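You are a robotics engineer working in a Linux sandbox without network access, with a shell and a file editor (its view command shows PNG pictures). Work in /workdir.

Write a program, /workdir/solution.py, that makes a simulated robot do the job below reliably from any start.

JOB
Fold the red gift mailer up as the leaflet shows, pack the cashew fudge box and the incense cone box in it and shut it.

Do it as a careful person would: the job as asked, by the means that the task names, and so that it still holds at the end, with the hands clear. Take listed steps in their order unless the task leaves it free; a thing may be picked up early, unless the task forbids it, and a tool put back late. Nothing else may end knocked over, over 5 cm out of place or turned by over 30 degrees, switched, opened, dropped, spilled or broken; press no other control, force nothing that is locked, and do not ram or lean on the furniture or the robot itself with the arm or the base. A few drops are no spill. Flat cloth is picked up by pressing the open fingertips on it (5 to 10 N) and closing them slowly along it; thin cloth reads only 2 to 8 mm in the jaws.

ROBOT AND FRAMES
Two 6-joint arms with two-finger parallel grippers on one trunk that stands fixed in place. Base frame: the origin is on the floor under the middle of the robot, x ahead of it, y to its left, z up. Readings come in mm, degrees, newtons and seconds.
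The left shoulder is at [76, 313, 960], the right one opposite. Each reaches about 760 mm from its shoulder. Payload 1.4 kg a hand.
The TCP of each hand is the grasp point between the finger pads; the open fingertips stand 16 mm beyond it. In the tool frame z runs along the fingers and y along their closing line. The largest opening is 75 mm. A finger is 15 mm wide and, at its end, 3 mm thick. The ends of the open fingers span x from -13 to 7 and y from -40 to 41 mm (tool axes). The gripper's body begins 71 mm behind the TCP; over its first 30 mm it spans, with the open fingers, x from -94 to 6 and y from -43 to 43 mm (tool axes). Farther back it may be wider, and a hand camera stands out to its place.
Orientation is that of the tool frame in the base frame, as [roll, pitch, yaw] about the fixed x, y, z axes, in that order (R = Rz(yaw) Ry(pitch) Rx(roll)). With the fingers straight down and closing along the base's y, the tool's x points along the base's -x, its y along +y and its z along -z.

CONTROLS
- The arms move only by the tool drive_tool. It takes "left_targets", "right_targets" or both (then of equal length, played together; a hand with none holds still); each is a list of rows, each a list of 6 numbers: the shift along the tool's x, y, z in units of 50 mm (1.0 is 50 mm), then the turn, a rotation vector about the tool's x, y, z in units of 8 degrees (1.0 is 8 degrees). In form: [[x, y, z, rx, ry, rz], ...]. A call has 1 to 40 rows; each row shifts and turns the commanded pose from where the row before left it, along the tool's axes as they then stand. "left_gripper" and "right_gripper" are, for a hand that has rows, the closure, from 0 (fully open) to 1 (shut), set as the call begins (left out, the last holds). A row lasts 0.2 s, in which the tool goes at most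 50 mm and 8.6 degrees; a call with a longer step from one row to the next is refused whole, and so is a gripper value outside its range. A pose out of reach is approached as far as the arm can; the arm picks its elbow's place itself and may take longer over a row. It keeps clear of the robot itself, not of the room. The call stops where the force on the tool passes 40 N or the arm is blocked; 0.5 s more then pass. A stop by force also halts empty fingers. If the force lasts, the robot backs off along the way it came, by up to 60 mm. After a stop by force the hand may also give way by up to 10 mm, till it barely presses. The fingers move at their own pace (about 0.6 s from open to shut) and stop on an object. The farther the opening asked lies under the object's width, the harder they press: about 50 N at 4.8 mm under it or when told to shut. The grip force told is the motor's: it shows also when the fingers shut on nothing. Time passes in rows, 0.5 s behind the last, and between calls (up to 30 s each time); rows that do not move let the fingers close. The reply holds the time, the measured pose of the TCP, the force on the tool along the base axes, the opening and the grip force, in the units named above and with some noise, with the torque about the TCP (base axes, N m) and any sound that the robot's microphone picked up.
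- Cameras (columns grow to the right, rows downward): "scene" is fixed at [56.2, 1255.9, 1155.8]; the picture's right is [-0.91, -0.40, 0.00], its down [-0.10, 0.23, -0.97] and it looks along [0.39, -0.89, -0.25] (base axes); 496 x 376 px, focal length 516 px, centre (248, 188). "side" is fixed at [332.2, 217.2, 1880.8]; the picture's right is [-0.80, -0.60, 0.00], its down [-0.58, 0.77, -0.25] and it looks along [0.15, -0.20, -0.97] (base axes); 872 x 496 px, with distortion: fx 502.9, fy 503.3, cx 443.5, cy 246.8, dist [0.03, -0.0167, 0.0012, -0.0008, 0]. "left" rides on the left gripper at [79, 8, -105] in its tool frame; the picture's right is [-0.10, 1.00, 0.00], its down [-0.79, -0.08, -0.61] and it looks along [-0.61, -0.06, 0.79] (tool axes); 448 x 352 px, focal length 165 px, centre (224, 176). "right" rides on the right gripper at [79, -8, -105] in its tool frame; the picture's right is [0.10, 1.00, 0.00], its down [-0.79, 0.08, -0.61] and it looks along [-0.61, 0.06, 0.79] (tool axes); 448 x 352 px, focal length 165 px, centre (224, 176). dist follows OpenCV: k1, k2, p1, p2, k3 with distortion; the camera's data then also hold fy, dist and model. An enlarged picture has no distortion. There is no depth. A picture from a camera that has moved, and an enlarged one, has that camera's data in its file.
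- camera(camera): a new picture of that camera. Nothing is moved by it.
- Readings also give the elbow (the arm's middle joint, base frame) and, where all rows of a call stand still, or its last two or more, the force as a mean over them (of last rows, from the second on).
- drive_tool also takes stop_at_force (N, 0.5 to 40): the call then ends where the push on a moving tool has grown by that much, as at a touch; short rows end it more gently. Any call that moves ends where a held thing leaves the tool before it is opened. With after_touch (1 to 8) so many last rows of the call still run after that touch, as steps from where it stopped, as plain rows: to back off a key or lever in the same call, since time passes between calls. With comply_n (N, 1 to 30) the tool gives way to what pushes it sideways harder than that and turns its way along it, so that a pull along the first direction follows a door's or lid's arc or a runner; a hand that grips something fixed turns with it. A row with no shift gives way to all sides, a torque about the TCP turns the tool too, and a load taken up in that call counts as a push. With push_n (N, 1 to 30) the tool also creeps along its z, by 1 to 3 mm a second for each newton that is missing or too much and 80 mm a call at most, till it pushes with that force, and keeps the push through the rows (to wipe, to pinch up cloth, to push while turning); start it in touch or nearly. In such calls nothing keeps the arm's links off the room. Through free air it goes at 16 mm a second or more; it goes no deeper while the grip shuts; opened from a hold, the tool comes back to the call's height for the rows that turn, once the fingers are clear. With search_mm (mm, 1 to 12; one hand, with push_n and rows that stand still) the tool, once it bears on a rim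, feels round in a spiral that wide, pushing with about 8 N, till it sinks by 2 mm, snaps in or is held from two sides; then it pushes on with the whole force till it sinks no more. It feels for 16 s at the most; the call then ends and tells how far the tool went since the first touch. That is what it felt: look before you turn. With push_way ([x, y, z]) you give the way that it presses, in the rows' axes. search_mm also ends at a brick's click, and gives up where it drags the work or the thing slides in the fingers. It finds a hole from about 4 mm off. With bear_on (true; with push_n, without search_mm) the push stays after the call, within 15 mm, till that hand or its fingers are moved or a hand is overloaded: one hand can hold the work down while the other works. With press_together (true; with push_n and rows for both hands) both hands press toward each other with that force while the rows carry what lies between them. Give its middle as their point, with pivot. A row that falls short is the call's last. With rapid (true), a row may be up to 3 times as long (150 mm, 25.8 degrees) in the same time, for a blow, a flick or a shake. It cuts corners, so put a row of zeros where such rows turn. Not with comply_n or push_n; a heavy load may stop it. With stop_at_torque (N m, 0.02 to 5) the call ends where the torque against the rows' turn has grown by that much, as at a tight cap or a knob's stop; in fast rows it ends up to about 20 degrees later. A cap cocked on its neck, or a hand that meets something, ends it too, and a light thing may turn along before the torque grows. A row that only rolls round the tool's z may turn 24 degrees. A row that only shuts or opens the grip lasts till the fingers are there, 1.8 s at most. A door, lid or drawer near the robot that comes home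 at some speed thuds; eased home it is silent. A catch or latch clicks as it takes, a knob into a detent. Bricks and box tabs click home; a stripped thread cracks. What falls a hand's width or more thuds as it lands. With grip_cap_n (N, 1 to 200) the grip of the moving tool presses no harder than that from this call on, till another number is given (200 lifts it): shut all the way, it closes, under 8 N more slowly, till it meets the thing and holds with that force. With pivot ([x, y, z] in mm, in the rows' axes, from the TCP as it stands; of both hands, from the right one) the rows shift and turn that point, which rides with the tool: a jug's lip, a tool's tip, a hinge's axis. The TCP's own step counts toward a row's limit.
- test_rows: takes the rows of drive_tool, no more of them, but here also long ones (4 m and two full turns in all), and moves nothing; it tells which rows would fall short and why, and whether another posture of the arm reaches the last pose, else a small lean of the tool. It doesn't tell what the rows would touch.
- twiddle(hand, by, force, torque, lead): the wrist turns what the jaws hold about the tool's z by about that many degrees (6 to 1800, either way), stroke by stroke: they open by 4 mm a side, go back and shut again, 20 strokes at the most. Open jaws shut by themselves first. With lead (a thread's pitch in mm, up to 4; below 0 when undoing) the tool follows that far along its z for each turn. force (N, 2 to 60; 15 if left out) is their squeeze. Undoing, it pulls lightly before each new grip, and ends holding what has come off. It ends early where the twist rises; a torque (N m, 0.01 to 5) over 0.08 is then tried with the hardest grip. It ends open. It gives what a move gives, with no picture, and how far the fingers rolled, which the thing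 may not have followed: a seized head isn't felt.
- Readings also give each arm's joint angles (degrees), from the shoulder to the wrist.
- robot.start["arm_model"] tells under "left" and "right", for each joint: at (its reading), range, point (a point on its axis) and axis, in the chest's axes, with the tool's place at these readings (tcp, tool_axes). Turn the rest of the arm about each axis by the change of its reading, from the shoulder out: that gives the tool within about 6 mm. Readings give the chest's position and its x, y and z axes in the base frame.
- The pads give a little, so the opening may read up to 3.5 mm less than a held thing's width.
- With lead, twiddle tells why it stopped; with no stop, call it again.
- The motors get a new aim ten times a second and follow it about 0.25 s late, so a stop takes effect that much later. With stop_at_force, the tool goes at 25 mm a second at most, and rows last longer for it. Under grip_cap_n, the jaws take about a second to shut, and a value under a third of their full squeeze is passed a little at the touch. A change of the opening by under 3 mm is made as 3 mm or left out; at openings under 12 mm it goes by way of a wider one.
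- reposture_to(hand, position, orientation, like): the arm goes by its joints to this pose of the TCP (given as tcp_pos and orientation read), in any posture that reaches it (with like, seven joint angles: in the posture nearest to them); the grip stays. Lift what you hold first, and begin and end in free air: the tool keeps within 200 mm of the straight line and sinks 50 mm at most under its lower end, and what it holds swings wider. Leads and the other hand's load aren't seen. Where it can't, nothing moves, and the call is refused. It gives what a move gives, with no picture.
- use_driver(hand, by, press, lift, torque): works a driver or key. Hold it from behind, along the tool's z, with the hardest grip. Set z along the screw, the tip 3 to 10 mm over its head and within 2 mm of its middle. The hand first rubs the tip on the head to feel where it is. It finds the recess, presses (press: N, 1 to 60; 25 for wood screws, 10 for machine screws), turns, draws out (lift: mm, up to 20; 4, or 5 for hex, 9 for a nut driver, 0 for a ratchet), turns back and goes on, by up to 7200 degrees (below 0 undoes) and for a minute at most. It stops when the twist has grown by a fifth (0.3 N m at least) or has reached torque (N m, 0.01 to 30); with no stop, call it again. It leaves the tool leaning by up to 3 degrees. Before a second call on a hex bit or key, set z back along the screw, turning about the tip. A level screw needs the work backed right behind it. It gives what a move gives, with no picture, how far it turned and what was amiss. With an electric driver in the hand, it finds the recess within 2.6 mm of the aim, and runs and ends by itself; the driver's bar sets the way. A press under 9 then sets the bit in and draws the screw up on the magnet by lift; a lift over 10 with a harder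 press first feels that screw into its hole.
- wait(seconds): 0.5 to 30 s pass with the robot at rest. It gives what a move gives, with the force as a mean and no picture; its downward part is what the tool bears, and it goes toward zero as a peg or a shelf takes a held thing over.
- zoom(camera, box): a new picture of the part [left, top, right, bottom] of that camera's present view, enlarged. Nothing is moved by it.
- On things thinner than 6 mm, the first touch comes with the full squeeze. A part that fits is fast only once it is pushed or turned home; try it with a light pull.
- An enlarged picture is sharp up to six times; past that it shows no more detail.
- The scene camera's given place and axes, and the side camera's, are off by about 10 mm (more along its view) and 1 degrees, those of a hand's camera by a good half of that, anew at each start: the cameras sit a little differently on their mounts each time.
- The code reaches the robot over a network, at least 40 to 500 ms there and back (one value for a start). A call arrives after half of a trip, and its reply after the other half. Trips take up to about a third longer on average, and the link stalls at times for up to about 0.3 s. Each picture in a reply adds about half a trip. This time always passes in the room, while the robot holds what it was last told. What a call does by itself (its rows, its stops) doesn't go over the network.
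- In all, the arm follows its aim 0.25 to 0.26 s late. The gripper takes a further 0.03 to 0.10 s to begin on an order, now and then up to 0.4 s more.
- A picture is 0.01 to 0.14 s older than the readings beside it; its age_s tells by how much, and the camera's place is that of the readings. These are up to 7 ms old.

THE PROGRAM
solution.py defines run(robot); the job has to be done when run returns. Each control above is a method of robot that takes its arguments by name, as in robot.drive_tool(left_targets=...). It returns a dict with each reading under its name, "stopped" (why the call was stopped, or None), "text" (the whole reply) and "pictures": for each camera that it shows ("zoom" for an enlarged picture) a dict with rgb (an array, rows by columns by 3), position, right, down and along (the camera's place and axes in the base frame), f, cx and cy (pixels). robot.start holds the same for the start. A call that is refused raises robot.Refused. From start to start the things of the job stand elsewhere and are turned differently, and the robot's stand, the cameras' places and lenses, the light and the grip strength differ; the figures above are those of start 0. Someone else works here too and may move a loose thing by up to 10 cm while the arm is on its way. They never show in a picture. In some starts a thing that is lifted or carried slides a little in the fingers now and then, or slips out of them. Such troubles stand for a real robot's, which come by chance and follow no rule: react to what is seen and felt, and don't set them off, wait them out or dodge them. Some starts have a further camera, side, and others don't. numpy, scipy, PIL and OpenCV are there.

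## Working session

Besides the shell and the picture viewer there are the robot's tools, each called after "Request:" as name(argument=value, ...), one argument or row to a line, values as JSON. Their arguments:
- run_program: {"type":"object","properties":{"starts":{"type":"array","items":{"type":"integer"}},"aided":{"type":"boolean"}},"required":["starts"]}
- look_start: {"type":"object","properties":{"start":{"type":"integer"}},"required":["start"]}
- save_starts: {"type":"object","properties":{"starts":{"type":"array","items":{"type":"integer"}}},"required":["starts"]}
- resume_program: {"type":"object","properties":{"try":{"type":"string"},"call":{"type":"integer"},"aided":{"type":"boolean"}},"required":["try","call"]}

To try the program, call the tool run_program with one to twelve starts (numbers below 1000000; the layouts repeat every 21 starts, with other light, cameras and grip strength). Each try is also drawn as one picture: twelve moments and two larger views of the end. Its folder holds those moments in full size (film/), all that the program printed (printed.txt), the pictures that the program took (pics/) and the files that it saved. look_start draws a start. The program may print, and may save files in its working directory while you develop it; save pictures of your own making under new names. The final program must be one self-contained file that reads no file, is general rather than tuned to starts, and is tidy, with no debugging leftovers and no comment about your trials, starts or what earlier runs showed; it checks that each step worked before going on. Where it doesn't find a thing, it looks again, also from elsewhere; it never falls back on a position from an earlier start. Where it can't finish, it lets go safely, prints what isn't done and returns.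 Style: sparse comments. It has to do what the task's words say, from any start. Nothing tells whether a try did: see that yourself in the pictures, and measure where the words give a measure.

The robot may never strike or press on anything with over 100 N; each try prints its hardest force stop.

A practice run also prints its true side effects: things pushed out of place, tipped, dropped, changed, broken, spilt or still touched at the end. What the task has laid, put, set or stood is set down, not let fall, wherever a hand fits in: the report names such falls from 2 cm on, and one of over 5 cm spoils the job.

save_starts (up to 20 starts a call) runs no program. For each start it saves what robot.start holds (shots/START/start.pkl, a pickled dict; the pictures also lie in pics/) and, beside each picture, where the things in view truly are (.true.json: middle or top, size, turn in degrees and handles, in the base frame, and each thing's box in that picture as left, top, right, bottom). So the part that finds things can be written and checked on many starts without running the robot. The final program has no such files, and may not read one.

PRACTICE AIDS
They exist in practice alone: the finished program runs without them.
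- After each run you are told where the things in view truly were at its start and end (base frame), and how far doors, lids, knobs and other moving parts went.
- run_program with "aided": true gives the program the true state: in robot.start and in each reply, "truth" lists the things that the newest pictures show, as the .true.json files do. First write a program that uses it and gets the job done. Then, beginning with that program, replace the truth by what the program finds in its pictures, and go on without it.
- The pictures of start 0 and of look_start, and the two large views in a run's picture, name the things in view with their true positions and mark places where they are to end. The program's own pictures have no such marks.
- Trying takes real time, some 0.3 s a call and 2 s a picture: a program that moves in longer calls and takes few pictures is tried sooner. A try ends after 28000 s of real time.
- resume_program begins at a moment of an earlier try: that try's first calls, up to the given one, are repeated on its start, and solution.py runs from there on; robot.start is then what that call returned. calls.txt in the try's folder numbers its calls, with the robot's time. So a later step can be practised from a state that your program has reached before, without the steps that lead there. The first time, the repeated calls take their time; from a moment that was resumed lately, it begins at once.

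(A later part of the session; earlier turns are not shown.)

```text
truly, parts that move: red gift mailer right front ear turns from 90 (shut) to 0 (open) degrees: -0 at the start, -34.7 to 164 on the way, 89.5 at the end; red gift mailer front wall turns from 90 (shut) to 0 (open) degrees: 0 at the start, 0 to 151 on the way, 89.2 at the end; red gift mailer right outer wall turns from 90 (shut) to 0 (open) degrees: 0 at the start, 0 to 90.4 on the way, 89.6 at the end; red gift mailer right wall top turns from 90 (shut) to 0 (open) degrees: 0 at the start, 0 to 98.2 on the way, 89.3 at the end; red gift mailer right inner wall turns from 90 (shut) to 0 (open) degrees: 0 at the start, 0 to 109 on the way, 90 at the end; red gift mailer right back ear turns from 90 (shut) to 0 (open) degrees: 0 at the start, -63.4 to 165.6 on the way, 89.5 at the end; red gift mailer back wall turns from 90 (shut) to 0 (open) degrees: -0 at the start, -0 to 159 on the way, 91.2 at the end; red gift mailer left front ear turns from 90 (shut) to 0 (open) degrees: -0 at the start, -34.7 to 167.5 on the way, 89.5 at the end

start 953: the program ran to its end; ended at 1088 s after 607 calls; force stops 0; side effects: none; picture: runs/102_start953/film.png
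truly, at the start (base frame, mm): red gift mailer middle [449.0, 131.0, 741.0], turned -61.0 degrees; cashew fudge box middle [326.0, -264.0, 753.0], turned -93.0 degrees; red gift mailer inside top [452.0, 133.0, 743.0], turned -61.0 degrees; incense cone box middle [419.0, -266.0, 752.0], turned -88.0 degrees; red gift mailer front wall middle [368.0, 85.0, 741.0], turned to 0.0 degrees (shut 90.0, open 0.0); red gift mailer left front ear middle [306.0, 197.0, 741.0], turned to -0.0 degrees (shut 90.0, open 0.0); red gift mailer left outer wall middle [382.0, 248.0, 741.0], turned to 0.0 degrees (shut 90.0, open 0.0); red gift mailer left wall top middle [365.0, 279.0, 741.0], turned to 0.0 degrees (shut 90.0, open 0.0); red gift mailer right front ear middle [432.0, -25.0, 741.0], turned to -0.0 degrees (shut 90.0, open 0.0); red gift mailer left inner wall middle [348.0, 309.0, 741.0], turned to 0.0 degrees (shut 90.0, open 0.0); red gift mailer back wall middle [530.0, 177.0, 741.0], turned to -0.0 degrees (shut 90.0, open 0.0); red gift mailer right outer wall middle [515.0, 13.0, 741.0], turned to 0.0 degrees (shut 90.0, open 0.0); red gift mailer left back ear middle [466.0, 287.0, 741.0], turned to 0.0 degrees (shut 90.0, open 0.0); red gift mailer right wall top middle [532.0, -17.0, 741.0], turned to 0.0 degrees (shut 90.0, open 0.0); gold gift tray middle [371.0, -265.0, 746.0], turned -91.0 degrees; red gift mailer right back ear middle [591.0, 65.0, 741.0], turned to 0.0 degrees (shut 90.0, open 0.0)
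truly, at the end (base frame, mm): red gift mailer middle [428.0, 183.0, 741.0], turned -12.0 degrees; cashew fudge box middle [446.0, 206.0, 752.0], turned -13.0 degrees; red gift mailer inside top [429.0, 187.0, 743.0], turned -12.0 degrees; incense cone box middle [428.0, 154.0, 751.0], turned 170.0 degrees; red gift mailer left wall top middle [330.0, 203.0, 805.0], turned to 89.4 degrees (shut 90.0, open 0.0); red gift mailer left back ear middle [337.0, 236.0, 771.0], turned to 89.6 degrees (shut 90.0, open 0.0); red gift mailer left lid wing middle [340.0, 201.0, 779.0], turned to 94.8 degrees (shut 90.0, open 0.0); red gift mailer left outer wall middle [327.0, 204.0, 773.0], turned to 89.6 degrees (shut 90.0, open 0.0); red gift mailer left inner wall middle [334.0, 202.0, 774.0], turned to 90.0 degrees (shut 90.0, open 0.0); red gift mailer left front ear middle [323.0, 169.0, 772.0], turned to 89.5 degrees (shut 90.0, open 0.0); red gift mailer lid middle [428.0, 183.0, 802.0], turned to 91.0 degrees (shut 90.0, open 0.0); red gift mailer back wall middle [440.0, 242.0, 773.0], turned to 91.2 degrees (shut 90.0, open 0.0); gold gift tray middle [376.0, -265.0, 746.0], turned -91.0 degrees; red gift mailer tuck flap middle [416.0, 125.0, 772.0], turned to 88.6 degrees (shut 90.0, open 0.0); red gift mailer front wall middle [415.0, 122.0, 773.0], turned to 89.2 degrees (shut 90.0, open 0.0); red gift mailer right wall top middle [526.0, 163.0, 805.0], turned to 90.2 degrees (shut 90.0, open 0.0)
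truly, parts that move: red gift mailer front wall turns from 90 (shut) to 0 (open) degrees: 0 at the start, 0 to 151.5 on the way, 89.2 at the end; red gift mailer left front ear turns from 90 (shut) to 0 (open) degrees: -0 at the start, -36.3 to 169.3 on the way, 89.5 at the end; red gift mailer left outer wall turns from 90 (shut) to 0 (open) degrees: 0 at the start, 0 to 90.4 on the way, 89.6 at the end; red gift mailer left wall top turns from 90 (shut) to 0 (open) degrees: 0 at the start, 0 to 99.5 on the way, 89.4 at the end; red gift mailer right front ear turns from 90 (shut) to 0 (open) degrees: -0 at the start, -36.3 to 165 on the way, 89.5 at the end; red gift mailer left inner wall turns from 90 (shut) to 0 (open) degrees: 0 at the start, 0 to 108.1 on the way, 90 at the end; red gift mailer back wall turns from 90 (shut) to 0 (open) degrees: -0 at the start, -0 to 158.1 on the way, 91.2 at the end; red gift mailer right outer wall turns from 90 (shut) to 0 (open) degrees: 0 at the start, 0 to 90.4 on the way, 89.6 at the end

start 954: the program ran to its end; ended at 1109 s after 641 calls; force stops 0; side effects: none; picture: runs/102_start954/film.png
truly, at the start (base frame, mm): red gift mailer middle [415.0, 355.0, 741.0], turned -148.0 degrees; cashew fudge box middle [334.0, -117.0, 753.0], turned -99.0 degrees; red gift mailer inside top [417.0, 351.0, 743.0], turned -148.0 degrees; incense cone box middle [427.0, -128.0, 752.0], turned -94.0 degrees; red gift mailer right wall top middle [270.0, 266.0, 741.0], turned to 0.0 degrees (shut 90.0, open 0.0); red gift mailer right outer wall middle [300.0, 284.0, 741.0], turned to 0.0 degrees (shut 90.0, open 0.0); red gift mailer right inner wall middle [241.0, 248.0, 741.0], turned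 to 0.0 degrees (shut 90.0, open 0.0); red gift mailer right front ear middle [258.0, 366.0, 741.0], turned to -0.0 degrees (shut 90.0, open 0.0); gold gift tray middle [379.0, -122.0, 746.0], turned -97.0 degrees; red gift mailer right back ear middle [355.0, 210.0, 741.0], turned to 0.0 degrees (shut 90.0, open 0.0); red gift mailer right lid wing middle [414.0, 136.0, 741.0], turned to 0.0 degrees (shut 90.0, open 0.0); red gift mailer front wall middle [366.0, 434.0, 741.0], turned to 0.0 degrees (shut 90.0, open 0.0); red gift mailer back wall middle [464.0, 275.0, 741.0], turned to -0.0 degrees (shut 90.0, open 0.0); red gift mailer lid middle [512.0, 198.0, 741.0], turned to 0.0 degrees (shut 90.0, open 0.0); red gift mailer tuck flap middle [558.0, 123.0, 741.0], turned to -0.0 degrees (shut 90.0, open 0.0); red gift mailer left front ear middle [475.0, 500.0, 741.0], turned to -0.0 degrees (shut 90.0, open 0.0)
truly, at the end (base frame, mm): red gift mailer middle [438.0, 195.0, 741.0], turned -10.0 degrees; cashew fudge box middle [463.0, 222.0, 752.0], turned -11.0 degrees; red gift mailer inside top [439.0, 199.0, 743.0], turned -10.0 degrees; incense cone box middle [448.0, 165.0, 751.0], turned -9.0 degrees; red gift mailer left wall top middle [340.0, 212.0, 805.0], turned to 88.4 degrees (shut 90.0, open 0.0); red gift mailer left back ear middle [346.0, 245.0, 771.0], turned to 89.6 degrees (shut 90.0, open 0.0); red gift mailer left lid wing middle [349.0, 211.0, 779.0], turned to 92.7 degrees (shut 90.0, open 0.0); red gift mailer left outer wall middle [337.0, 213.0, 773.0], turned to 89.6 degrees (shut 90.0, open 0.0); red gift mailer left inner wall middle [344.0, 212.0, 774.0], turned to 90.9 degrees (shut 90.0, open 0.0); red gift mailer left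 front ear middle [334.0, 178.0, 772.0], turned to 89.5 degrees (shut 90.0, open 0.0); red gift mailer lid middle [439.0, 195.0, 802.0], turned to 91.0 degrees (shut 90.0, open 0.0); red gift mailer back wall middle [449.0, 255.0, 773.0], turned to 91.2 degrees (shut 90.0, open 0.0); red gift mailer tuck flap middle [428.0, 137.0, 772.0], turned to 88.6 degrees (shut 90.0, open 0.0); red gift mailer front wall middle [428.0, 134.0, 773.0], turned to 89.2 degrees (shut 90.0, open 0.0); gold gift tray middle [378.0, -122.0, 746.0], turned -97.0 degrees; red gift mailer right wall top middle [537.0, 177.0, 805.0], turned to 90.0 degrees (shut 90.0, open 0.0)
truly, parts that move: red gift mailer right wall top turns from 90 (shut) to 0 (open) degrees: 0 at the start, 0 to 99.3 on the way, 90 at the end; red gift mailer right outer wall turns from 90 (shut) to 0 (open) degrees: 0 at the start, 0 to 90.4 on the way, 89.6 at the end; red gift mailer right inner wall turns from 90 (shut) to 0 (open) degrees: 0 at the start, 0 to 110 on the way, 89.3 at the end; red gift mailer right front ear turns from 90 (shut) to 0 (open) degrees: -0 at the start, -29 to 164.6 on the way, 89.5 at the end; red gift mailer right back ear turns from 90 (shut) to 0 (open) degrees: 0 at the start, -65.4 to 153 on the way, 89.6 at the end; red gift mailer right lid wing turns from 90 (shut) to 0 (open) degrees: 0 at the start, 0 to 172 on the way, 94.7 at the end; red gift mailer front wall turns from 90 (shut) to 0 (open) degrees: 0 at the start, 0 to 149.7 on the way, 89.2 at the end; red gift mailer back wall turns from 90 (shut) to 0 (open) degrees: -0 at the start, -0 to 156.5 on the way, 91.2 at the end

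start 955: the program ran to its end; ended at 1100 s after 632 calls; force stops 0; side effects: none; picture: runs/102_start955/film.png
truly, at the start (base frame, mm): red gift mailer middle [501.0, 197.0, 741.0], turned -133.0 degrees; cashew fudge box middle [454.0, -196.0, 753.0], turned 78.0 degrees; red gift mailer inside top [504.0, 194.0, 743.0], turned -133.0 degrees; incense cone box middle [362.0, -180.0, 752.0], turned 83.0 degrees; red gift mailer left front ear middle [522.0, 352.0, 741.0], turned to -0.0 degrees (shut 90.0, open 0.0); gold gift tray middle [410.0, -188.0, 746.0], turned 80.0 degrees; red gift mailer front wall middle [434.0, 260.0, 741.0], turned to 0.0 degrees (shut 90.0, open 0.0); red gift mailer right front ear middle [347.0, 167.0, 741.0], turned to -0.0 degrees (shut 90.0, open 0.0); red gift mailer left outer wall middle [594.0, 295.0, 741.0], turned to 0.0 degrees (shut 90.0, open 0.0); red gift mailer left wall top middle [618.0, 320.0, 741.0], turned to 0.0 degrees (shut 90.0, open 0.0); red gift mailer left inner wall middle [641.0, 345.0, 741.0], turned to 0.0 degrees (shut 90.0, open 0.0)
truly, at the end (base frame, mm): red gift mailer middle [444.0, 202.0, 741.0], turned -10.0 degrees; cashew fudge box middle [457.0, 225.0, 752.0], turned 170.0 degrees; red gift mailer inside top [445.0, 206.0, 743.0], turned -10.0 degrees; incense cone box middle [442.0, 174.0, 751.0], turned 171.0 degrees; red gift mailer left wall top middle [345.0, 219.0, 805.0], turned to 90.1 degrees (shut 90.0, open 0.0); red gift mailer left back ear middle [351.0, 252.0, 771.0], turned to 89.6 degrees (shut 90.0, open 0.0); red gift mailer left lid wing middle [355.0, 218.0, 779.0], turned to 94.7 degrees (shut 90.0, open 0.0); red gift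 mailer left outer wall middle [342.0, 220.0, 773.0], turned to 89.6 degrees (shut 90.0, open 0.0); red gift mailer left inner wall middle [349.0, 218.0, 773.0], turned to 89.2 degrees (shut 90.0, open 0.0); red gift mailer left front ear middle [339.0, 185.0, 772.0], turned to 89.5 degrees (shut 90.0, open 0.0); red gift mailer lid middle [444.0, 202.0, 802.0], turned to 91.0 degrees (shut 90.0, open 0.0); red gift mailer back wall middle [454.0, 262.0, 773.0], turned to 91.2 degrees (shut 90.0, open 0.0); gold gift tray middle [409.0, -188.0, 746.0], turned 80.0 degrees; red gift mailer tuck flap middle [434.0, 144.0, 772.0], turned to 88.6 degrees (shut 90.0, open 0.0); red gift mailer front wall middle [433.0, 141.0, 773.0], turned to 89.2 degrees (shut 90.0, open 0.0); red gift mailer right wall top middle [543.0, 185.0, 804.0], turned to 91.2 degrees (shut 90.0, open 0.0)
truly, parts that move: red gift mailer left front ear turns from 90 (shut) to 0 (open) degrees: -0 at the start, -30.4 to 163.1 on the way, 89.5 at the end; red gift mailer front wall turns from 90 (shut) to 0 (open) degrees: 0 at the start, 0 to 149.9 on the way, 89.2 at the end; red gift mailer right front ear turns from 90 (shut) to 0 (open) degrees: -0 at the start, -30.4 to 161.7 on the way, 89.5 at the end; red gift mailer left outer wall turns from 90 (shut) to 0 (open) degrees: 0 at the start, 0 to 90.4 on the way, 89.6 at the end; red gift mailer left wall top turns from 90 (shut) to 0 (open) degrees: 0 at the start, 0 to 99.7 on the way, 90.1 at the end; red gift mailer left inner wall turns from 90 (shut) to 0 (open) degrees: 0 at the start, 0 to 109.2 on the way, 89.2 at the end; red gift mailer right outer wall turns from 90 (shut) to 0 (open) degrees: 0 at the start, 0 to 90.4 on the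 way, 89.6 at the end; red gift mailer right wall top turns from 90 (shut) to 0 (open) degrees: 0 at the start, -0.1 to 98.8 on the way, 91.2 at the end

start 957: the program ran to its end; ended at 1068 s after 614 calls; force stops 0; side effects: none; picture: runs/102_start957/film.png
truly, at the start (base frame, mm): red gift mailer middle [490.0, 243.0, 741.0], turned -59.0 degrees; cashew fudge box middle [441.0, -264.0, 753.0], turned 52.0 degrees; red gift mailer inside top [494.0, 245.0, 743.0], turned -59.0 degrees; incense cone box middle [365.0, -209.0, 752.0], turned 57.0 degrees; gold gift tray middle [404.0, -237.0, 746.0], turned 54.0 degrees; red gift mailer right front ear middle [476.0, 86.0, 741.0], turned to -0.0 degrees (shut 90.0, open 0.0); red gift mailer left inner wall middle [386.0, 419.0, 741.0], turned to 0.0 degrees (shut 90.0, open 0.0); red gift mailer left wall top middle [404.0, 389.0, 741.0], turned to 0.0 degrees (shut 90.0, open 0.0); red gift mailer left front ear middle [346.0, 306.0, 741.0], turned to -0.0 degrees (shut 90.0, open 0.0); red gift mailer left outer wall middle [422.0, 359.0, 741.0], turned to 0.0 degrees (shut 90.0, open 0.0); red gift mailer front wall middle [410.0, 196.0, 741.0], turned to 0.0 degrees (shut 90.0, open 0.0); red gift mailer right inner wall middle [594.0, 67.0, 741.0], turned to 0.0 degrees (shut 90.0, open 0.0); red gift mailer right wall top middle [576.0, 96.0, 741.0], turned to 0.0 degrees (shut 90.0, open 0.0); red gift mailer right outer wall middle [559.0, 126.0, 741.0], turned to 0.0 degrees (shut 90.0, open 0.0); red gift mailer left back ear middle [504.0, 399.0, 741.0], turned to 0.0 degrees (shut 90.0, open 0.0)
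truly, at the end (base frame, mm): red gift mailer middle [425.0, 198.0, 741.0], turned -10.0 degrees; cashew fudge box middle [443.0, 226.0, 752.0], turned 170.0 degrees; red gift mailer inside top [426.0, 202.0, 743.0], turned -10.0 degrees; incense cone box middle [428.0, 169.0, 751.0], turned 172.0 degrees; red gift mailer left wall top middle [326.0, 215.0, 805.0], turned to 89.9 degrees (shut 90.0, open 0.0); red gift mailer left back ear middle [332.0, 248.0, 771.0], turned to 89.6 degrees (shut 90.0, open 0.0); red gift mailer left lid wing middle [337.0, 214.0, 779.0], turned to 94.9 degrees (shut 90.0, open 0.0); red gift mailer left outer wall middle [323.0, 216.0, 773.0], turned to 89.6 degrees (shut 90.0, open 0.0); red gift mailer left inner wall middle [330.0, 215.0, 774.0], turned to 89.5 degrees (shut 90.0, open 0.0); red gift mailer left front ear middle [321.0, 181.0, 772.0], turned to 89.5 degrees (shut 90.0, open 0.0); red gift mailer lid middle [425.0, 198.0, 802.0], turned to 91.0 degrees (shut 90.0, open 0.0); red gift mailer back wall middle [436.0, 258.0, 773.0], turned to 91.2 degrees (shut 90.0, open 0.0); gold gift tray middle [407.0, -240.0, 746.0], turned 55.0 degrees; red gift mailer tuck flap middle [415.0, 140.0, 772.0], turned to 88.6 degrees (shut 90.0, open 0.0); red gift mailer front wall middle [414.0, 137.0, 773.0], turned to 89.2 degrees (shut 90.0, open 0.0); red gift mailer right wall top middle [524.0, 181.0, 805.0], turned to 90.3 degrees (shut 90.0, open 0.0)
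truly, parts that move: red gift mailer right front ear turns from 90 (shut) to 0 (open) degrees: -0 at the start, -39 to 160.7 on the way, 89.5 at the end; red gift mailer left inner wall turns from 90 (shut) to 0 (open) degrees: 0 at the start, 0 to 109.1 on the way, 89.5 at the end; red gift mailer left wall top turns from 90 (shut) to 0 (open) degrees: 0 at the start, 0 to 99.1 on the way, 89.9 at the end; red gift mailer left front ear turns from 90 (shut) to 0 (open) degrees: -0 at the start, -39 to 167.4 on the way, 89.5 at the end; red gift mailer left outer wall turns from 90 (shut) to 0 (open) degrees: 0 at the start, 0 to 90.4 on the way, 89.6 at the end; red gift mailer front wall turns from 90 (shut) to 0 (open) degrees: 0 at the start, 0 to 151.2 on the way, 89.2 at the end; red gift mailer right inner wall turns from 90 (shut) to 0 (open) degrees: 0 at the start, 0 to 109.2 on the way, 89.1 at the end; red gift mailer right wall top turns from 90 (shut) to 0 (open) degrees: 0 at the start, 0 to 99.6 on the way, 90.3 at the end

start 958: the program ran to its end; ended at 1256 s after 624 calls; force stops 0; side effects: none; picture: runs/102_start958/film.png
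truly, at the start (base frame, mm): red gift mailer middle [362.0, 336.0, 741.0], turned -56.0 degrees; cashew fudge box middle [458.0, -155.0, 753.0], turned 61.0 degrees; red gift mailer inside top [366.0, 338.0, 743.0], turned -56.0 degrees; incense cone box middle [376.0, -112.0, 752.0], turned 66.0 degrees; red gift mailer front wall middle [285.0, 285.0, 741.0], turned to 0.0 degrees (shut 90.0, open 0.0); red gift mailer left front ear middle [215.0, 391.0, 741.0], turned to -0.0 degrees (shut 90.0, open 0.0); red gift mailer right front ear middle [357.0, 179.0, 741.0], turned to -0.0 degrees (shut 90.0, open 0.0); red gift mailer left outer wall middle [287.0, 448.0, 741.0], turned to 0.0 degrees (shut 90.0, open 0.0); red gift mailer right outer wall middle [438.0, 224.0, 741.0], turned to 0.0 degrees (shut 90.0, open 0.0); red gift mailer back wall middle [440.0, 388.0, 741.0], turned to -0.0 degrees (shut 90.0, open 0.0); red gift mailer left wall top middle [268.0, 477.0, 741.0], turned to 0.0 degrees (shut 90.0, open 0.0); red gift mailer right wall top middle [457.0, 195.0, 741.0], turned to 0.0 degrees (shut 90.0, open 0.0); gold gift tray middle [418.0, -134.0, 746.0], turned 63.0 degrees; red gift mailer left inner wall middle [249.0, 506.0, 741.0], turned to 0.0 degrees (shut 90.0, open 0.0); red gift mailer right inner wall middle [476.0, 167.0, 741.0], turned to 0.0 degrees (shut 90.0, open 0.0); red gift mailer left back ear middle [368.0, 493.0, 741.0], turned to 0.0 degrees (shut 90.0, open 0.0)
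truly, at the end (base frame, mm): red gift mailer middle [437.0, 201.0, 741.0], turned -9.0 degrees; cashew fudge box middle [452.0, 231.0, 752.0], turned 171.0 degrees; red gift mailer inside top [437.0, 205.0, 743.0], turned -9.0 degrees; incense cone box middle [444.0, 173.0, 751.0], turned 174.0 degrees; red gift mailer left wall top middle [338.0, 216.0, 805.0], turned to 89.9 degrees (shut 90.0, open 0.0); red gift mailer left back ear middle [343.0, 249.0, 771.0], turned to 89.6 degrees (shut 90.0, open 0.0); red gift mailer left lid wing middle [348.0, 215.0, 779.0], turned to 95.0 degrees (shut 90.0, open 0.0); red gift mailer left outer wall middle [334.0, 217.0, 773.0], turned to 89.6 degrees (shut 90.0, open 0.0); red gift mailer left inner wall middle [341.0, 216.0, 774.0], turned to 89.4 degrees (shut 90.0, open 0.0); red gift mailer left front ear middle [332.0, 182.0, 772.0], turned to 89.5 degrees (shut 90.0, open 0.0); red gift mailer lid middle [437.0, 201.0, 802.0], turned to 91.0 degrees (shut 90.0, open 0.0); red gift mailer back wall middle [446.0, 261.0, 773.0], turned to 91.2 degrees (shut 90.0, open 0.0); red gift mailer tuck flap middle [428.0, 143.0, 772.0], turned to 88.6 degrees (shut 90.0, open 0.0); red gift mailer front wall middle [427.0, 140.0, 773.0], turned to 89.2 degrees (shut 90.0, open 0.0); gold gift tray middle [426.0, -137.0, 746.0], turned 63.0 degrees; red gift mailer right wall top middle [536.0, 186.0, 804.0], turned to 91.1 degrees (shut 90.0, open 0.0)
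truly, parts that move: red gift mailer front wall turns from 90 (shut) to 0 (open) degrees: 0 at the start, 0 to 150.8 on the way, 89.2 at the end; red gift mailer left front ear turns from 90 (shut) to 0 (open) degrees: -0 at the start, -37 to 164.3 on the way, 89.5 at the end; red gift mailer right front ear turns from 90 (shut) to 0 (open) degrees: -0 at the start, -37 to 164 on the way, 89.5 at the end; red gift mailer left outer wall turns from 90 (shut) to 0 (open) degrees: 0 at the start, 0 to 90.4 on the way, 89.6 at the end; red gift mailer right outer wall turns from 90 (shut) to 0 (open) degrees: 0 at the start, 0 to 90.4 on the way, 89.6 at the end; red gift mailer back wall turns from 90 (shut) to 0 (open) degrees: -0 at the start, -0 to 162.7 on the way, 91.2 at the end; red gift mailer left wall top turns from 90 (shut) to 0 (open) degrees: 0 at the start, 0 to 99.4 on the way, 89.9 at the end; red gift mailer right wall top turns from 90 (shut) to 0 (open) degrees: 0 at the start, 0 to 98.5 on the way, 91.1 at the end

start 961: the program ran to its end; ended at 1190 s after 631 calls; force stops 0; side effects: none; picture: runs/102_start961/film.png
truly, at the start (base frame, mm): red gift mailer middle [459.0, 224.0, 741.0], turned -81.0 degrees; cashew fudge box middle [342.0, -142.0, 753.0], turned -123.0 degrees; red gift mailer inside top [463.0, 225.0, 743.0], turned -81.0 degrees; incense cone box middle [421.0, -190.0, 752.0], turned -118.0 degrees; red gift mailer front wall middle [368.0, 210.0, 741.0], turned to 0.0 degrees (shut 90.0, open 0.0); red gift mailer left front ear middle [349.0, 336.0, 741.0], turned to -0.0 degrees (shut 90.0, open 0.0); red gift mailer right front ear middle [388.0, 84.0, 741.0], turned to -0.0 degrees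 (shut 90.0, open 0.0); red gift mailer left outer wall middle [439.0, 358.0, 741.0], turned to 0.0 degrees (shut 90.0, open 0.0); red gift mailer right outer wall middle [480.0, 91.0, 741.0], turned to 0.0 degrees (shut 90.0, open 0.0); red gift mailer left wall top middle [433.0, 392.0, 741.0], turned to 0.0 degrees (shut 90.0, open 0.0); red gift mailer back wall middle [551.0, 239.0, 741.0], turned to -0.0 degrees (shut 90.0, open 0.0); red gift mailer right wall top middle [486.0, 57.0, 741.0], turned to 0.0 degrees (shut 90.0, open 0.0); red gift mailer left inner wall middle [428.0, 426.0, 741.0], turned to 0.0 degrees (shut 90.0, open 0.0); red gift mailer left back ear middle [530.0, 364.0, 741.0], turned to 0.0 degrees (shut 90.0, open 0.0); red gift mailer right inner wall middle [491.0, 23.0, 741.0], turned to 0.0 degrees (shut 90.0, open 0.0); red gift mailer right back ear middle [570.0, 113.0, 741.0], turned to 0.0 degrees (shut 90.0, open 0.0)
truly, at the end (base frame, mm): red gift mailer middle [441.0, 204.0, 741.0], turned -10.0 degrees; cashew fudge box middle [454.0, 233.0, 752.0], turned -9.0 degrees; red gift mailer inside top [441.0, 208.0, 743.0], turned -10.0 degrees; incense cone box middle [445.0, 176.0, 751.0], turned -8.0 degrees; red gift mailer left wall top middle [342.0, 222.0, 804.0], turned to 90.6 degrees (shut 90.0, open 0.0); red gift mailer left back ear middle [348.0, 255.0, 771.0], turned to 89.6 degrees (shut 90.0, open 0.0); red gift mailer left lid wing middle [352.0, 220.0, 779.0], turned to 94.5 degrees (shut 90.0, open 0.0); red gift mailer left outer wall middle [339.0, 222.0, 773.0], turned to 89.6 degrees (shut 90.0, open 0.0); red gift mailer left inner wall middle [346.0, 221.0, 773.0], turned to 88.8 degrees (shut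 90.0, open 0.0); red gift mailer left front ear middle [336.0, 188.0, 772.0], turned to 89.5 degrees (shut 90.0, open 0.0); red gift mailer lid middle [441.0, 205.0, 802.0], turned to 91.0 degrees (shut 90.0, open 0.0); red gift mailer back wall middle [451.0, 264.0, 773.0], turned to 91.2 degrees (shut 90.0, open 0.0); gold gift tray middle [391.0, -168.0, 746.0], turned -122.0 degrees; red gift mailer tuck flap middle [431.0, 146.0, 772.0], turned to 88.6 degrees (shut 90.0, open 0.0); red gift mailer front wall middle [430.0, 143.0, 773.0], turned to 89.2 degrees (shut 90.0, open 0.0); red gift mailer right wall top middle [539.0, 187.0, 805.0], turned to 90.0 degrees (shut 90.0, open 0.0)
truly, parts that move: red gift mailer front wall turns from 90 (shut) to 0 (open) degrees: 0 at the start, 0 to 152.7 on the way, 89.2 at the end; red gift mailer left front ear turns from 90 (shut) to 0 (open) degrees: -0 at the start, -41 to 166.1 on the way, 89.5 at the end; red gift mailer right front ear turns from 90 (shut) to 0 (open) degrees: -0 at the start, -41 to 162.1 on the way, 89.5 at the end; red gift mailer left outer wall turns from 90 (shut) to 0 (open) degrees: 0 at the start, 0 to 90.4 on the way, 89.6 at the end; red gift mailer right outer wall turns from 90 (shut) to 0 (open) degrees: 0 at the start, 0 to 90.4 on the way, 89.6 at the end; red gift mailer left wall top turns from 90 (shut) to 0 (open) degrees: 0 at the start, 0 to 99.2 on the way, 90.6 at the end; red gift mailer back wall turns from 90 (shut) to 0 (open) degrees: -0 at the start, -0 to 156.9 on the way, 91.2 at the end; red gift mailer right wall top turns from 90 (shut) to 0 (open) degrees: 0 at the start, 0 to 99.2 on the way, 90 at the end

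start 962: the program ran to its end; ended at 1097 s after 608 calls; force stops 0; side effects: none; picture: runs/102_start962/film.png
truly, at the start (base frame, mm): red gift mailer middle [481.0, 208.0, 741.0], turned 26.0 degrees; cashew fudge box middle [409.0, -124.0, 753.0], turned -176.0 degrees; red gift mailer inside top [480.0, 212.0, 743.0], turned 26.0 degrees; incense cone box middle [418.0, -217.0, 752.0], turned -171.0 degrees; gold gift tray middle [413.0, -169.0, 746.0], turned -174.0 degrees; red gift mailer left front ear middle [406.0, 70.0, 741.0], turned to -0.0 degrees (shut 90.0, open 0.0); red gift mailer left inner wall middle [297.0, 120.0, 741.0], turned to 0.0 degrees (shut 90.0, open 0.0); red gift mailer tuck flap middle [364.0, 454.0, 741.0], turned to -0.0 degrees (shut 90.0, open 0.0); red gift mailer left wall top middle [328.0, 135.0, 741.0], turned to 0.0 degrees (shut 90.0, open 0.0); red gift mailer left outer wall middle [360.0, 150.0, 741.0], turned to 0.0 degrees (shut 90.0, open 0.0); red gift mailer left lid wing middle [297.0, 325.0, 741.0], turned to 0.0 degrees (shut 90.0, open 0.0); red gift mailer lid middle [402.0, 374.0, 741.0], turned to 0.0 degrees (shut 90.0, open 0.0); red gift mailer front wall middle [522.0, 124.0, 741.0], turned to 0.0 degrees (shut 90.0, open 0.0); red gift mailer left back ear middle [327.0, 236.0, 741.0], turned to 0.0 degrees (shut 90.0, open 0.0); red gift mailer right lid wing middle [505.0, 425.0, 741.0], turned to 0.0 degrees (shut 90.0, open 0.0); red gift mailer back wall middle [441.0, 292.0, 741.0], turned to -0.0 degrees (shut 90.0, open 0.0)
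truly, at the end (base frame, mm): red gift mailer middle [437.0, 193.0, 741.0], turned -10.0 degrees; cashew fudge box middle [448.0, 219.0, 752.0], turned -8.0 degrees; red gift mailer inside top [438.0, 197.0, 743.0], turned -10.0 degrees; incense cone box middle [442.0, 163.0, 751.0], turned -7.0 degrees; red gift mailer left wall top middle [338.0, 210.0, 805.0], turned to 90.0 degrees (shut 90.0, open 0.0); red gift mailer left back ear middle [344.0, 243.0, 771.0], turned to 89.6 degrees (shut 90.0, open 0.0); red gift mailer left lid wing middle [348.0, 208.0, 779.0], turned to 94.8 degrees (shut 90.0, open 0.0); red gift mailer left outer wall middle [335.0, 210.0, 773.0], turned to 89.6 degrees (shut 90.0, open 0.0); red gift mailer left inner wall middle [342.0, 209.0, 773.0], turned to 89.3 degrees (shut 90.0, open 0.0); red gift mailer left front ear middle [333.0, 176.0, 772.0], turned to 89.5 degrees (shut 90.0, open 0.0); red gift mailer lid middle [437.0, 193.0, 802.0], turned to 91.0 degrees (shut 90.0, open 0.0); red gift mailer back wall middle [447.0, 253.0, 773.0], turned to 91.2 degrees (shut 90.0, open 0.0); red gift mailer tuck flap middle [427.0, 135.0, 772.0], turned to 88.6 degrees (shut 90.0, open 0.0); red gift mailer front wall middle [427.0, 132.0, 773.0], turned to 89.2 degrees (shut 90.0, open 0.0); gold gift tray middle [413.0, -169.0, 746.0], turned -174.0 degrees; red gift mailer right wall top middle [536.0, 176.0, 805.0], turned to 90.1 degrees (shut 90.0, open 0.0)
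truly, parts that move: red gift mailer left front ear turns from 90 (shut) to 0 (open) degrees: -0 at the start, -31.3 to 170.5 on the way, 89.5 at the end; red gift mailer left inner wall turns from 90 (shut) to 0 (open) degrees: 0 at the start, 0 to 107.7 on the way, 89.3 at the end; red gift mailer tuck flap turns from 90 (shut) to 0 (open) degrees: -0 at the start, -0.7 to 121.3 on the way, 88.6 at the end; red gift mailer left wall top turns from 90 (shut) to 0 (open) degrees: 0 at the start, 0 to 99.6 on the way, 90 at the end; red gift mailer left outer wall turns from 90 (shut) to 0 (open) degrees: 0 at the start, 0 to 90.4 on the way, 89.6 at the end; red gift mailer left lid wing turns from 90 (shut) to 0 (open) degrees: 0 at the start, 0 to 172 on the way, 94.8 at the end; red gift mailer lid turns from 90 (shut) to 0 (open) degrees: 0 at the start, -6.6 to 91 on the way, 91 at the end; red gift mailer front wall turns from 90 (shut) to 0 (open) degrees: 0 at the start, 0 to 150 on the way, 89.2 at the end

start 963: the program ran to its end; ended at 1145 s after 662 calls; force stops 0; side effects: none; picture: runs/102_start963/film.png
truly, at the start (base frame, mm): red gift mailer middle [437.0, 127.0, 741.0], turned -124.0 degrees; cashew fudge box middle [348.0, -270.0, 753.0], turned -88.0 degrees; red gift mailer inside top [441.0, 124.0, 743.0], turned -124.0 degrees; incense cone box middle [440.0, -263.0, 752.0], turned -83.0 degrees; red gift mailer right front ear middle [290.0, 71.0, 741.0], turned to -0.0 degrees (shut 90.0, open 0.0); red gift mailer front wall middle [360.0, 178.0, 741.0], turned to 0.0 degrees (shut 90.0, open 0.0); red gift mailer right outer wall middle [363.0, 14.0, 741.0], turned to 0.0 degrees (shut 90.0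, open 0.0); red gift mailer right wall top middle [343.0, -15.0, 741.0], turned to 0.0 degrees (shut 90.0, open 0.0); red gift mailer right inner wall middle [324.0, -43.0, 741.0], turned to 0.0 degrees (shut 90.0, open 0.0); red gift mailer right back ear middle [443.0, -30.0, 741.0], turned to 0.0 degrees (shut 90.0, open 0.0); red gift mailer left front ear middle [431.0, 283.0, 741.0], turned to -0.0 degrees (shut 90.0, open 0.0); red gift mailer back wall middle [515.0, 75.0, 741.0], turned to -0.0 degrees (shut 90.0, open 0.0); red gift mailer left outer wall middle [512.0, 239.0, 741.0], turned to 0.0 degrees (shut 90.0, open 0.0); gold gift tray middle [392.0, -267.0, 746.0], turned -86.0 degrees; red gift mailer left wall top middle [531.0, 268.0, 741.0], turned to 0.0 degrees (shut 90.0, open 0.0); red gift mailer left back ear middle [584.0, 182.0, 741.0], turned to 0.0 degrees (shut 90.0, open 0.0)
truly, at the end (base frame, mm): red gift mailer middle [439.0, 188.0, 741.0], turned -11.0 degrees; cashew fudge box middle [447.0, 214.0, 752.0], turned 169.0 degrees; red gift mailer inside top [440.0, 192.0, 743.0], turned -11.0 degrees; incense cone box middle [441.0, 158.0, 751.0], turned 170.0 degrees; red gift mailer left wall top middle [341.0, 206.0, 805.0], turned to 89.2 degrees (shut 90.0, open 0.0); red gift mailer left back ear middle [347.0, 239.0, 771.0], turned to 89.6 degrees (shut 90.0, open 0.0); red gift mailer left lid wing middle [350.0, 205.0, 779.0], turned to 92.2 degrees (shut 90.0, open 0.0); red gift mailer left outer wall middle [338.0, 207.0, 773.0], turned to 89.6 degrees (shut 90.0, open 0.0); red gift mailer left inner wall middle [345.0, 206.0, 774.0], turned to 90.1 degrees (shut 90.0, open 0.0); red gift mailer left front ear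 middle [335.0, 173.0, 772.0], turned to 89.5 degrees (shut 90.0, open 0.0); red gift mailer lid middle [439.0, 188.0, 802.0], turned to 91.0 degrees (shut 90.0, open 0.0); gold gift tray middle [393.0, -267.0, 746.0], turned -86.0 degrees; red gift mailer back wall middle [451.0, 248.0, 773.0], turned to 91.2 degrees (shut 90.0, open 0.0); red gift mailer tuck flap middle [429.0, 130.0, 772.0], turned to 88.6 degrees (shut 90.0, open 0.0); red gift mailer front wall middle [428.0, 127.0, 773.0], turned to 89.2 degrees (shut 90.0, open 0.0); red gift mailer right wall top middle [538.0, 170.0, 805.0], turned to 89.9 degrees (shut 90.0, open 0.0)
truly, parts that move: red gift mailer right front ear turns from 90 (shut) to 0 (open) degrees: -0 at the start, -27.9 to 159.2 on the way, 89.5 at the end; red gift mailer front wall turns from 90 (shut) to 0 (open) degrees: 0 at the start, 0 to 149.3 on the way, 89.2 at the end; red gift mailer right outer wall turns from 90 (shut) to 0 (open) degrees: 0 at the start, 0 to 90.4 on the way, 89.6 at the end; red gift mailer right wall top turns from 90 (shut) to 0 (open) degrees: 0 at the start, -0.1 to 98.2 on the way, 89.9 at the end; red gift mailer right inner wall turns from 90 (shut) to 0 (open) degrees: 0 at the start, 0 to 110.3 on the way, 89.5 at the end; red gift mailer right back ear turns from 90 (shut) to 0 (open) degrees: 0 at the start, -64.2 to 165.6 on the way, 89.6 at the end; red gift mailer left front ear turns from 90 (shut) to 0 (open) degrees: -0 at the start, -27.9 to 165.3 on the way, 89.5 at the end; red gift mailer back wall turns from 90 (shut) to 0 (open) degrees: -0 at the start, -0 to 158.7 on the way, 91.2 at the end

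start 964: the program ran to its end; ended at 1122 s after 654 calls; force stops 0; side effects: none; picture: runs/102_start964/film.png
truly, at the start (base frame, mm): red gift mailer middle [457.0, 232.0, 741.0], turned -95.0 degrees; cashew fudge box middle [426.0, -187.0, 753.0], turned 12.0 degrees; red gift mailer inside top [461.0, 232.0, 743.0], turned -95.0 degrees; incense cone box middle [404.0, -97.0, 752.0], turned 17.0 degrees; red gift mailer front wall middle [365.0, 240.0, 741.0], turned to 0.0 degrees (shut 90.0, open 0.0); red gift mailer right front ear middle [356.0, 113.0, 741.0], turned to -0.0 degrees (shut 90.0, open 0.0); red gift mailer right outer wall middle [446.0, 98.0, 741.0], turned to 0.0 degrees (shut 90.0, open 0.0); red gift mailer right wall top middle [443.0, 63.0, 741.0], turned to 0.0 degrees (shut 90.0, open 0.0); red gift mailer left front ear middle [377.0, 367.0, 741.0], turned to -0.0 degrees (shut 90.0, open 0.0); red gift mailer right inner wall middle [441.0, 29.0, 741.0], turned to 0.0 degrees (shut 90.0, open 0.0); red gift mailer back wall middle [550.0, 224.0, 741.0], turned to -0.0 degrees (shut 90.0, open 0.0); red gift mailer left outer wall middle [469.0, 367.0, 741.0], turned to 0.0 degrees (shut 90.0, open 0.0); red gift mailer right back ear middle [538.0, 98.0, 741.0], turned to 0.0 degrees (shut 90.0, open 0.0); red gift mailer left wall top middle [471.0, 401.0, 741.0], turned to 0.0 degrees (shut 90.0, open 0.0); red gift mailer left back ear middle [559.0, 351.0, 741.0], turned to 0.0 degrees (shut 90.0, open 0.0); red gift mailer left inner wall middle [474.0, 436.0, 741.0], turned to 0.0 degrees (shut 90.0, open 0.0)
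truly, at the end (base frame, mm): red gift mailer middle [413.0, 201.0, 741.0], turned -9.0 degrees; cashew fudge box middle [437.0, 227.0, 752.0], turned 170.0 degrees; red gift mailer inside top [414.0, 205.0, 743.0], turned -9.0 degrees; incense cone box middle [417.0, 173.0, 751.0], turned 173.0 degrees; red gift mailer left wall top middle [314.0, 217.0, 805.0], turned to 90.1 degrees (shut 90.0, open 0.0); red gift mailer left back ear middle [320.0, 250.0, 771.0], turned to 89.6 degrees (shut 90.0, open 0.0); red gift mailer left lid wing middle [324.0, 215.0, 779.0], turned to 94.5 degrees (shut 90.0, open 0.0); red gift mailer left outer wall middle [311.0, 217.0, 773.0], turned to 89.6 degrees (shut 90.0, open 0.0); red gift mailer left inner wall middle [318.0, 216.0, 773.0], turned to 89.3 degrees (shut 90.0, open 0.0); red gift mailer left front ear middle [309.0, 183.0, 772.0], turned to 89.5 degrees (shut 90.0, open 0.0); red gift mailer lid middle [413.0, 201.0, 802.0], turned to 91.0 degrees (shut 90.0, open 0.0); red gift mailer back wall middle [423.0, 261.0, 773.0], turned to 91.2 degrees (shut 90.0, open 0.0); red gift mailer tuck flap middle [404.0, 143.0, 772.0], turned to 88.6 degrees (shut 90.0, open 0.0); red gift mailer front wall middle [404.0, 140.0, 773.0], turned to 89.2 degrees (shut 90.0, open 0.0); red gift mailer right wall top middle [512.0, 185.0, 804.0], turned to 90.6 degrees (shut 90.0, open 0.0); gold gift tray middle [417.0, -142.0, 746.0], turned 14.0 degrees
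truly, parts that move: red gift mailer front wall turns from 90 (shut) to 0 (open) degrees: 0 at the start, 0 to 153 on the way, 89.2 at the end; red gift mailer right front ear turns from 90 (shut) to 0 (open) degrees: -0 at the start, -42.1 to 156.5 on the way, 89.5 at the end; red gift mailer right outer wall turns from 90 (shut) to 0 (open) degrees: 0 at the start, 0 to 90.4 on the way, 89.6 at the end; red gift mailer right wall top turns from 90 (shut) to 0 (open) degrees: 0 at the start, 0 to 98.5 on the way, 90.6 at the end; red gift mailer left front ear turns from 90 (shut) to 0 (open) degrees: -0 at the start, -42.1 to 168 on the way, 89.5 at the end; red gift mailer right inner wall turns from 90 (shut) to 0 (open) degrees: 0 at the start, 0 to 106.1 on the way, 88.8 at the end; red gift mailer back wall turns from 90 (shut) to 0 (open) degrees: -0 at the start, -0 to 163 on the way, 91.2 at the end; red gift mailer left outer wall turns from 90 (shut) to 0 (open) degrees: 0 at the start, 0 to 90.4 on the way, 89.6 at the end
```

```bash
cd /workdir && cmp solution.py runs/102_start964/solution.py && echo same && cp solution.py old/final_102.py; wc -c runs/102_*/printed.txt | tail -13; grep -n "open(\|pickle\|truth\|imwrite\|imread\|print(" solution.py; grep -n "#" solution.py | grep -v "# ---"; ls runs/102_start964/film; python3 - <<'EOF'
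import cv2,glob,numpy as np
ims=[]
for d in sorted(glob.glob('/workdir/runs/102_*')):
    fs=sorted(glob.glob(d+'/pics/*_zoom.png'),key=lambda f:int(f.split('/')[-1].split('_')[0]))
    im=cv2.resize(cv2.imread(fs[-2]),(300,228),interpolation=cv2.INTER_AREA); cv2.putText(im,d[-3:],(3,14),0,.5,(0,255,255),1); ims.append(im)
cv2.imwrite('/tmp/end102.png',np.vstack([np.hstack(ims[i:i+4]) for i in (0,4,8)]))
EOF
```

```text
same
0 runs/102_start946/printed.txt
0 runs/102_start948/printed.txt
0 runs/102_start951/printed.txt
0 runs/102_start953/printed.txt
0 runs/102_start954/printed.txt
0 runs/102_start955/printed.txt
0 runs/102_start957/printed.txt
0 runs/102_start958/printed.txt
0 runs/102_start961/printed.txt
0 runs/102_start962/printed.txt
0 runs/102_start963/printed.txt
0 runs/102_start964/printed.txt
0 total
2031:                print(f"{title}: {trouble}")
2042:        print("Not done: " + ", ".join(step[0] for step in steps))
146:STIFFNESS = vec(1.4, 1.4, 1.4, 0.175, 0.175, 0.175)  # N m per degree
151:# Error model of an arm: base pose, joint zeros, play, sag and camera mount.
920:    if guess.folds["tuck"] < 15:  # the lid's crease is still unbroken
950:USUAL_TABLE = vec(480, 0, 740)  # where the search begins; the height is measured too
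1238:# Where open fingertips may press to slide the flat blank: place, bearing, least way (mm) per degree of turn.
1457:LID_GIVE = 3.5  # mm per newton
1459:# Where the arms reach the mailer best for each kind of work: x, y and turn.
1465:# The hand's lean at each angle of a flap that it folds.
1642:        self.press_on(other, (-62, 12), lean(11, 14, 180), (0, -2, -20))  # leaning, so the wrist misses the lid's edge
00_0s.png
01_37s.png
02_76s.png
03_133s.png
04_204s.png
05_259s.png
06_374s.png
07_464s.png
08_642s.png
09_884s.png
10_980s.png
11_1122s.png
```

View /tmp/end102.png

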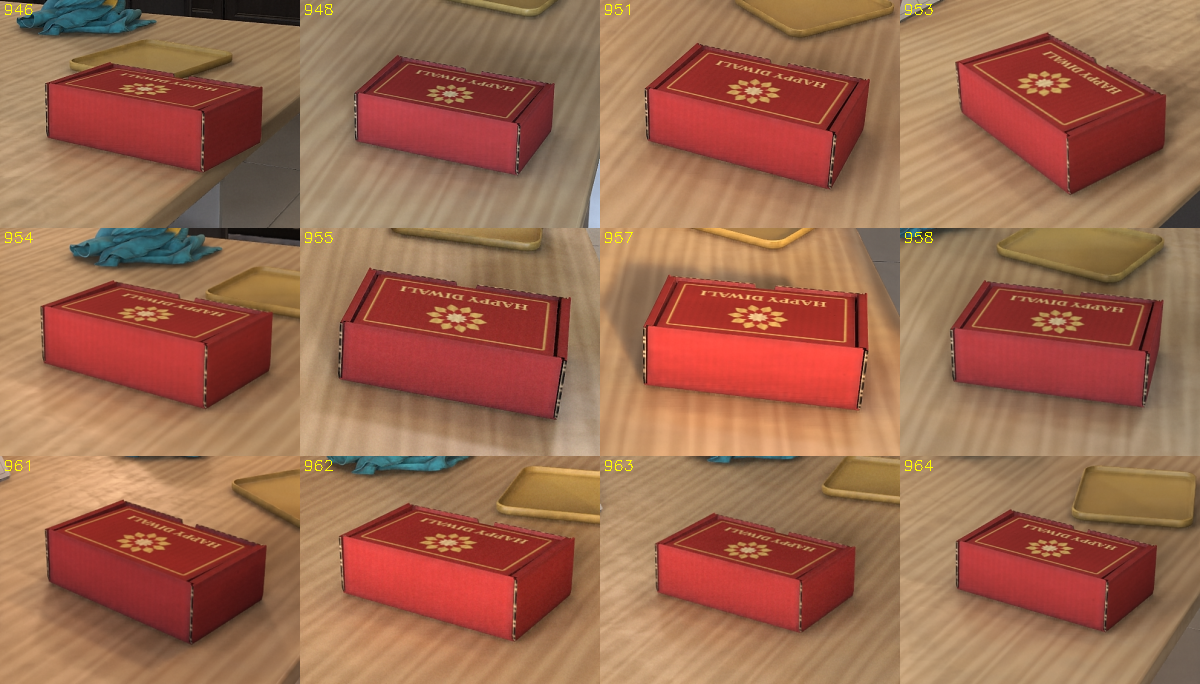

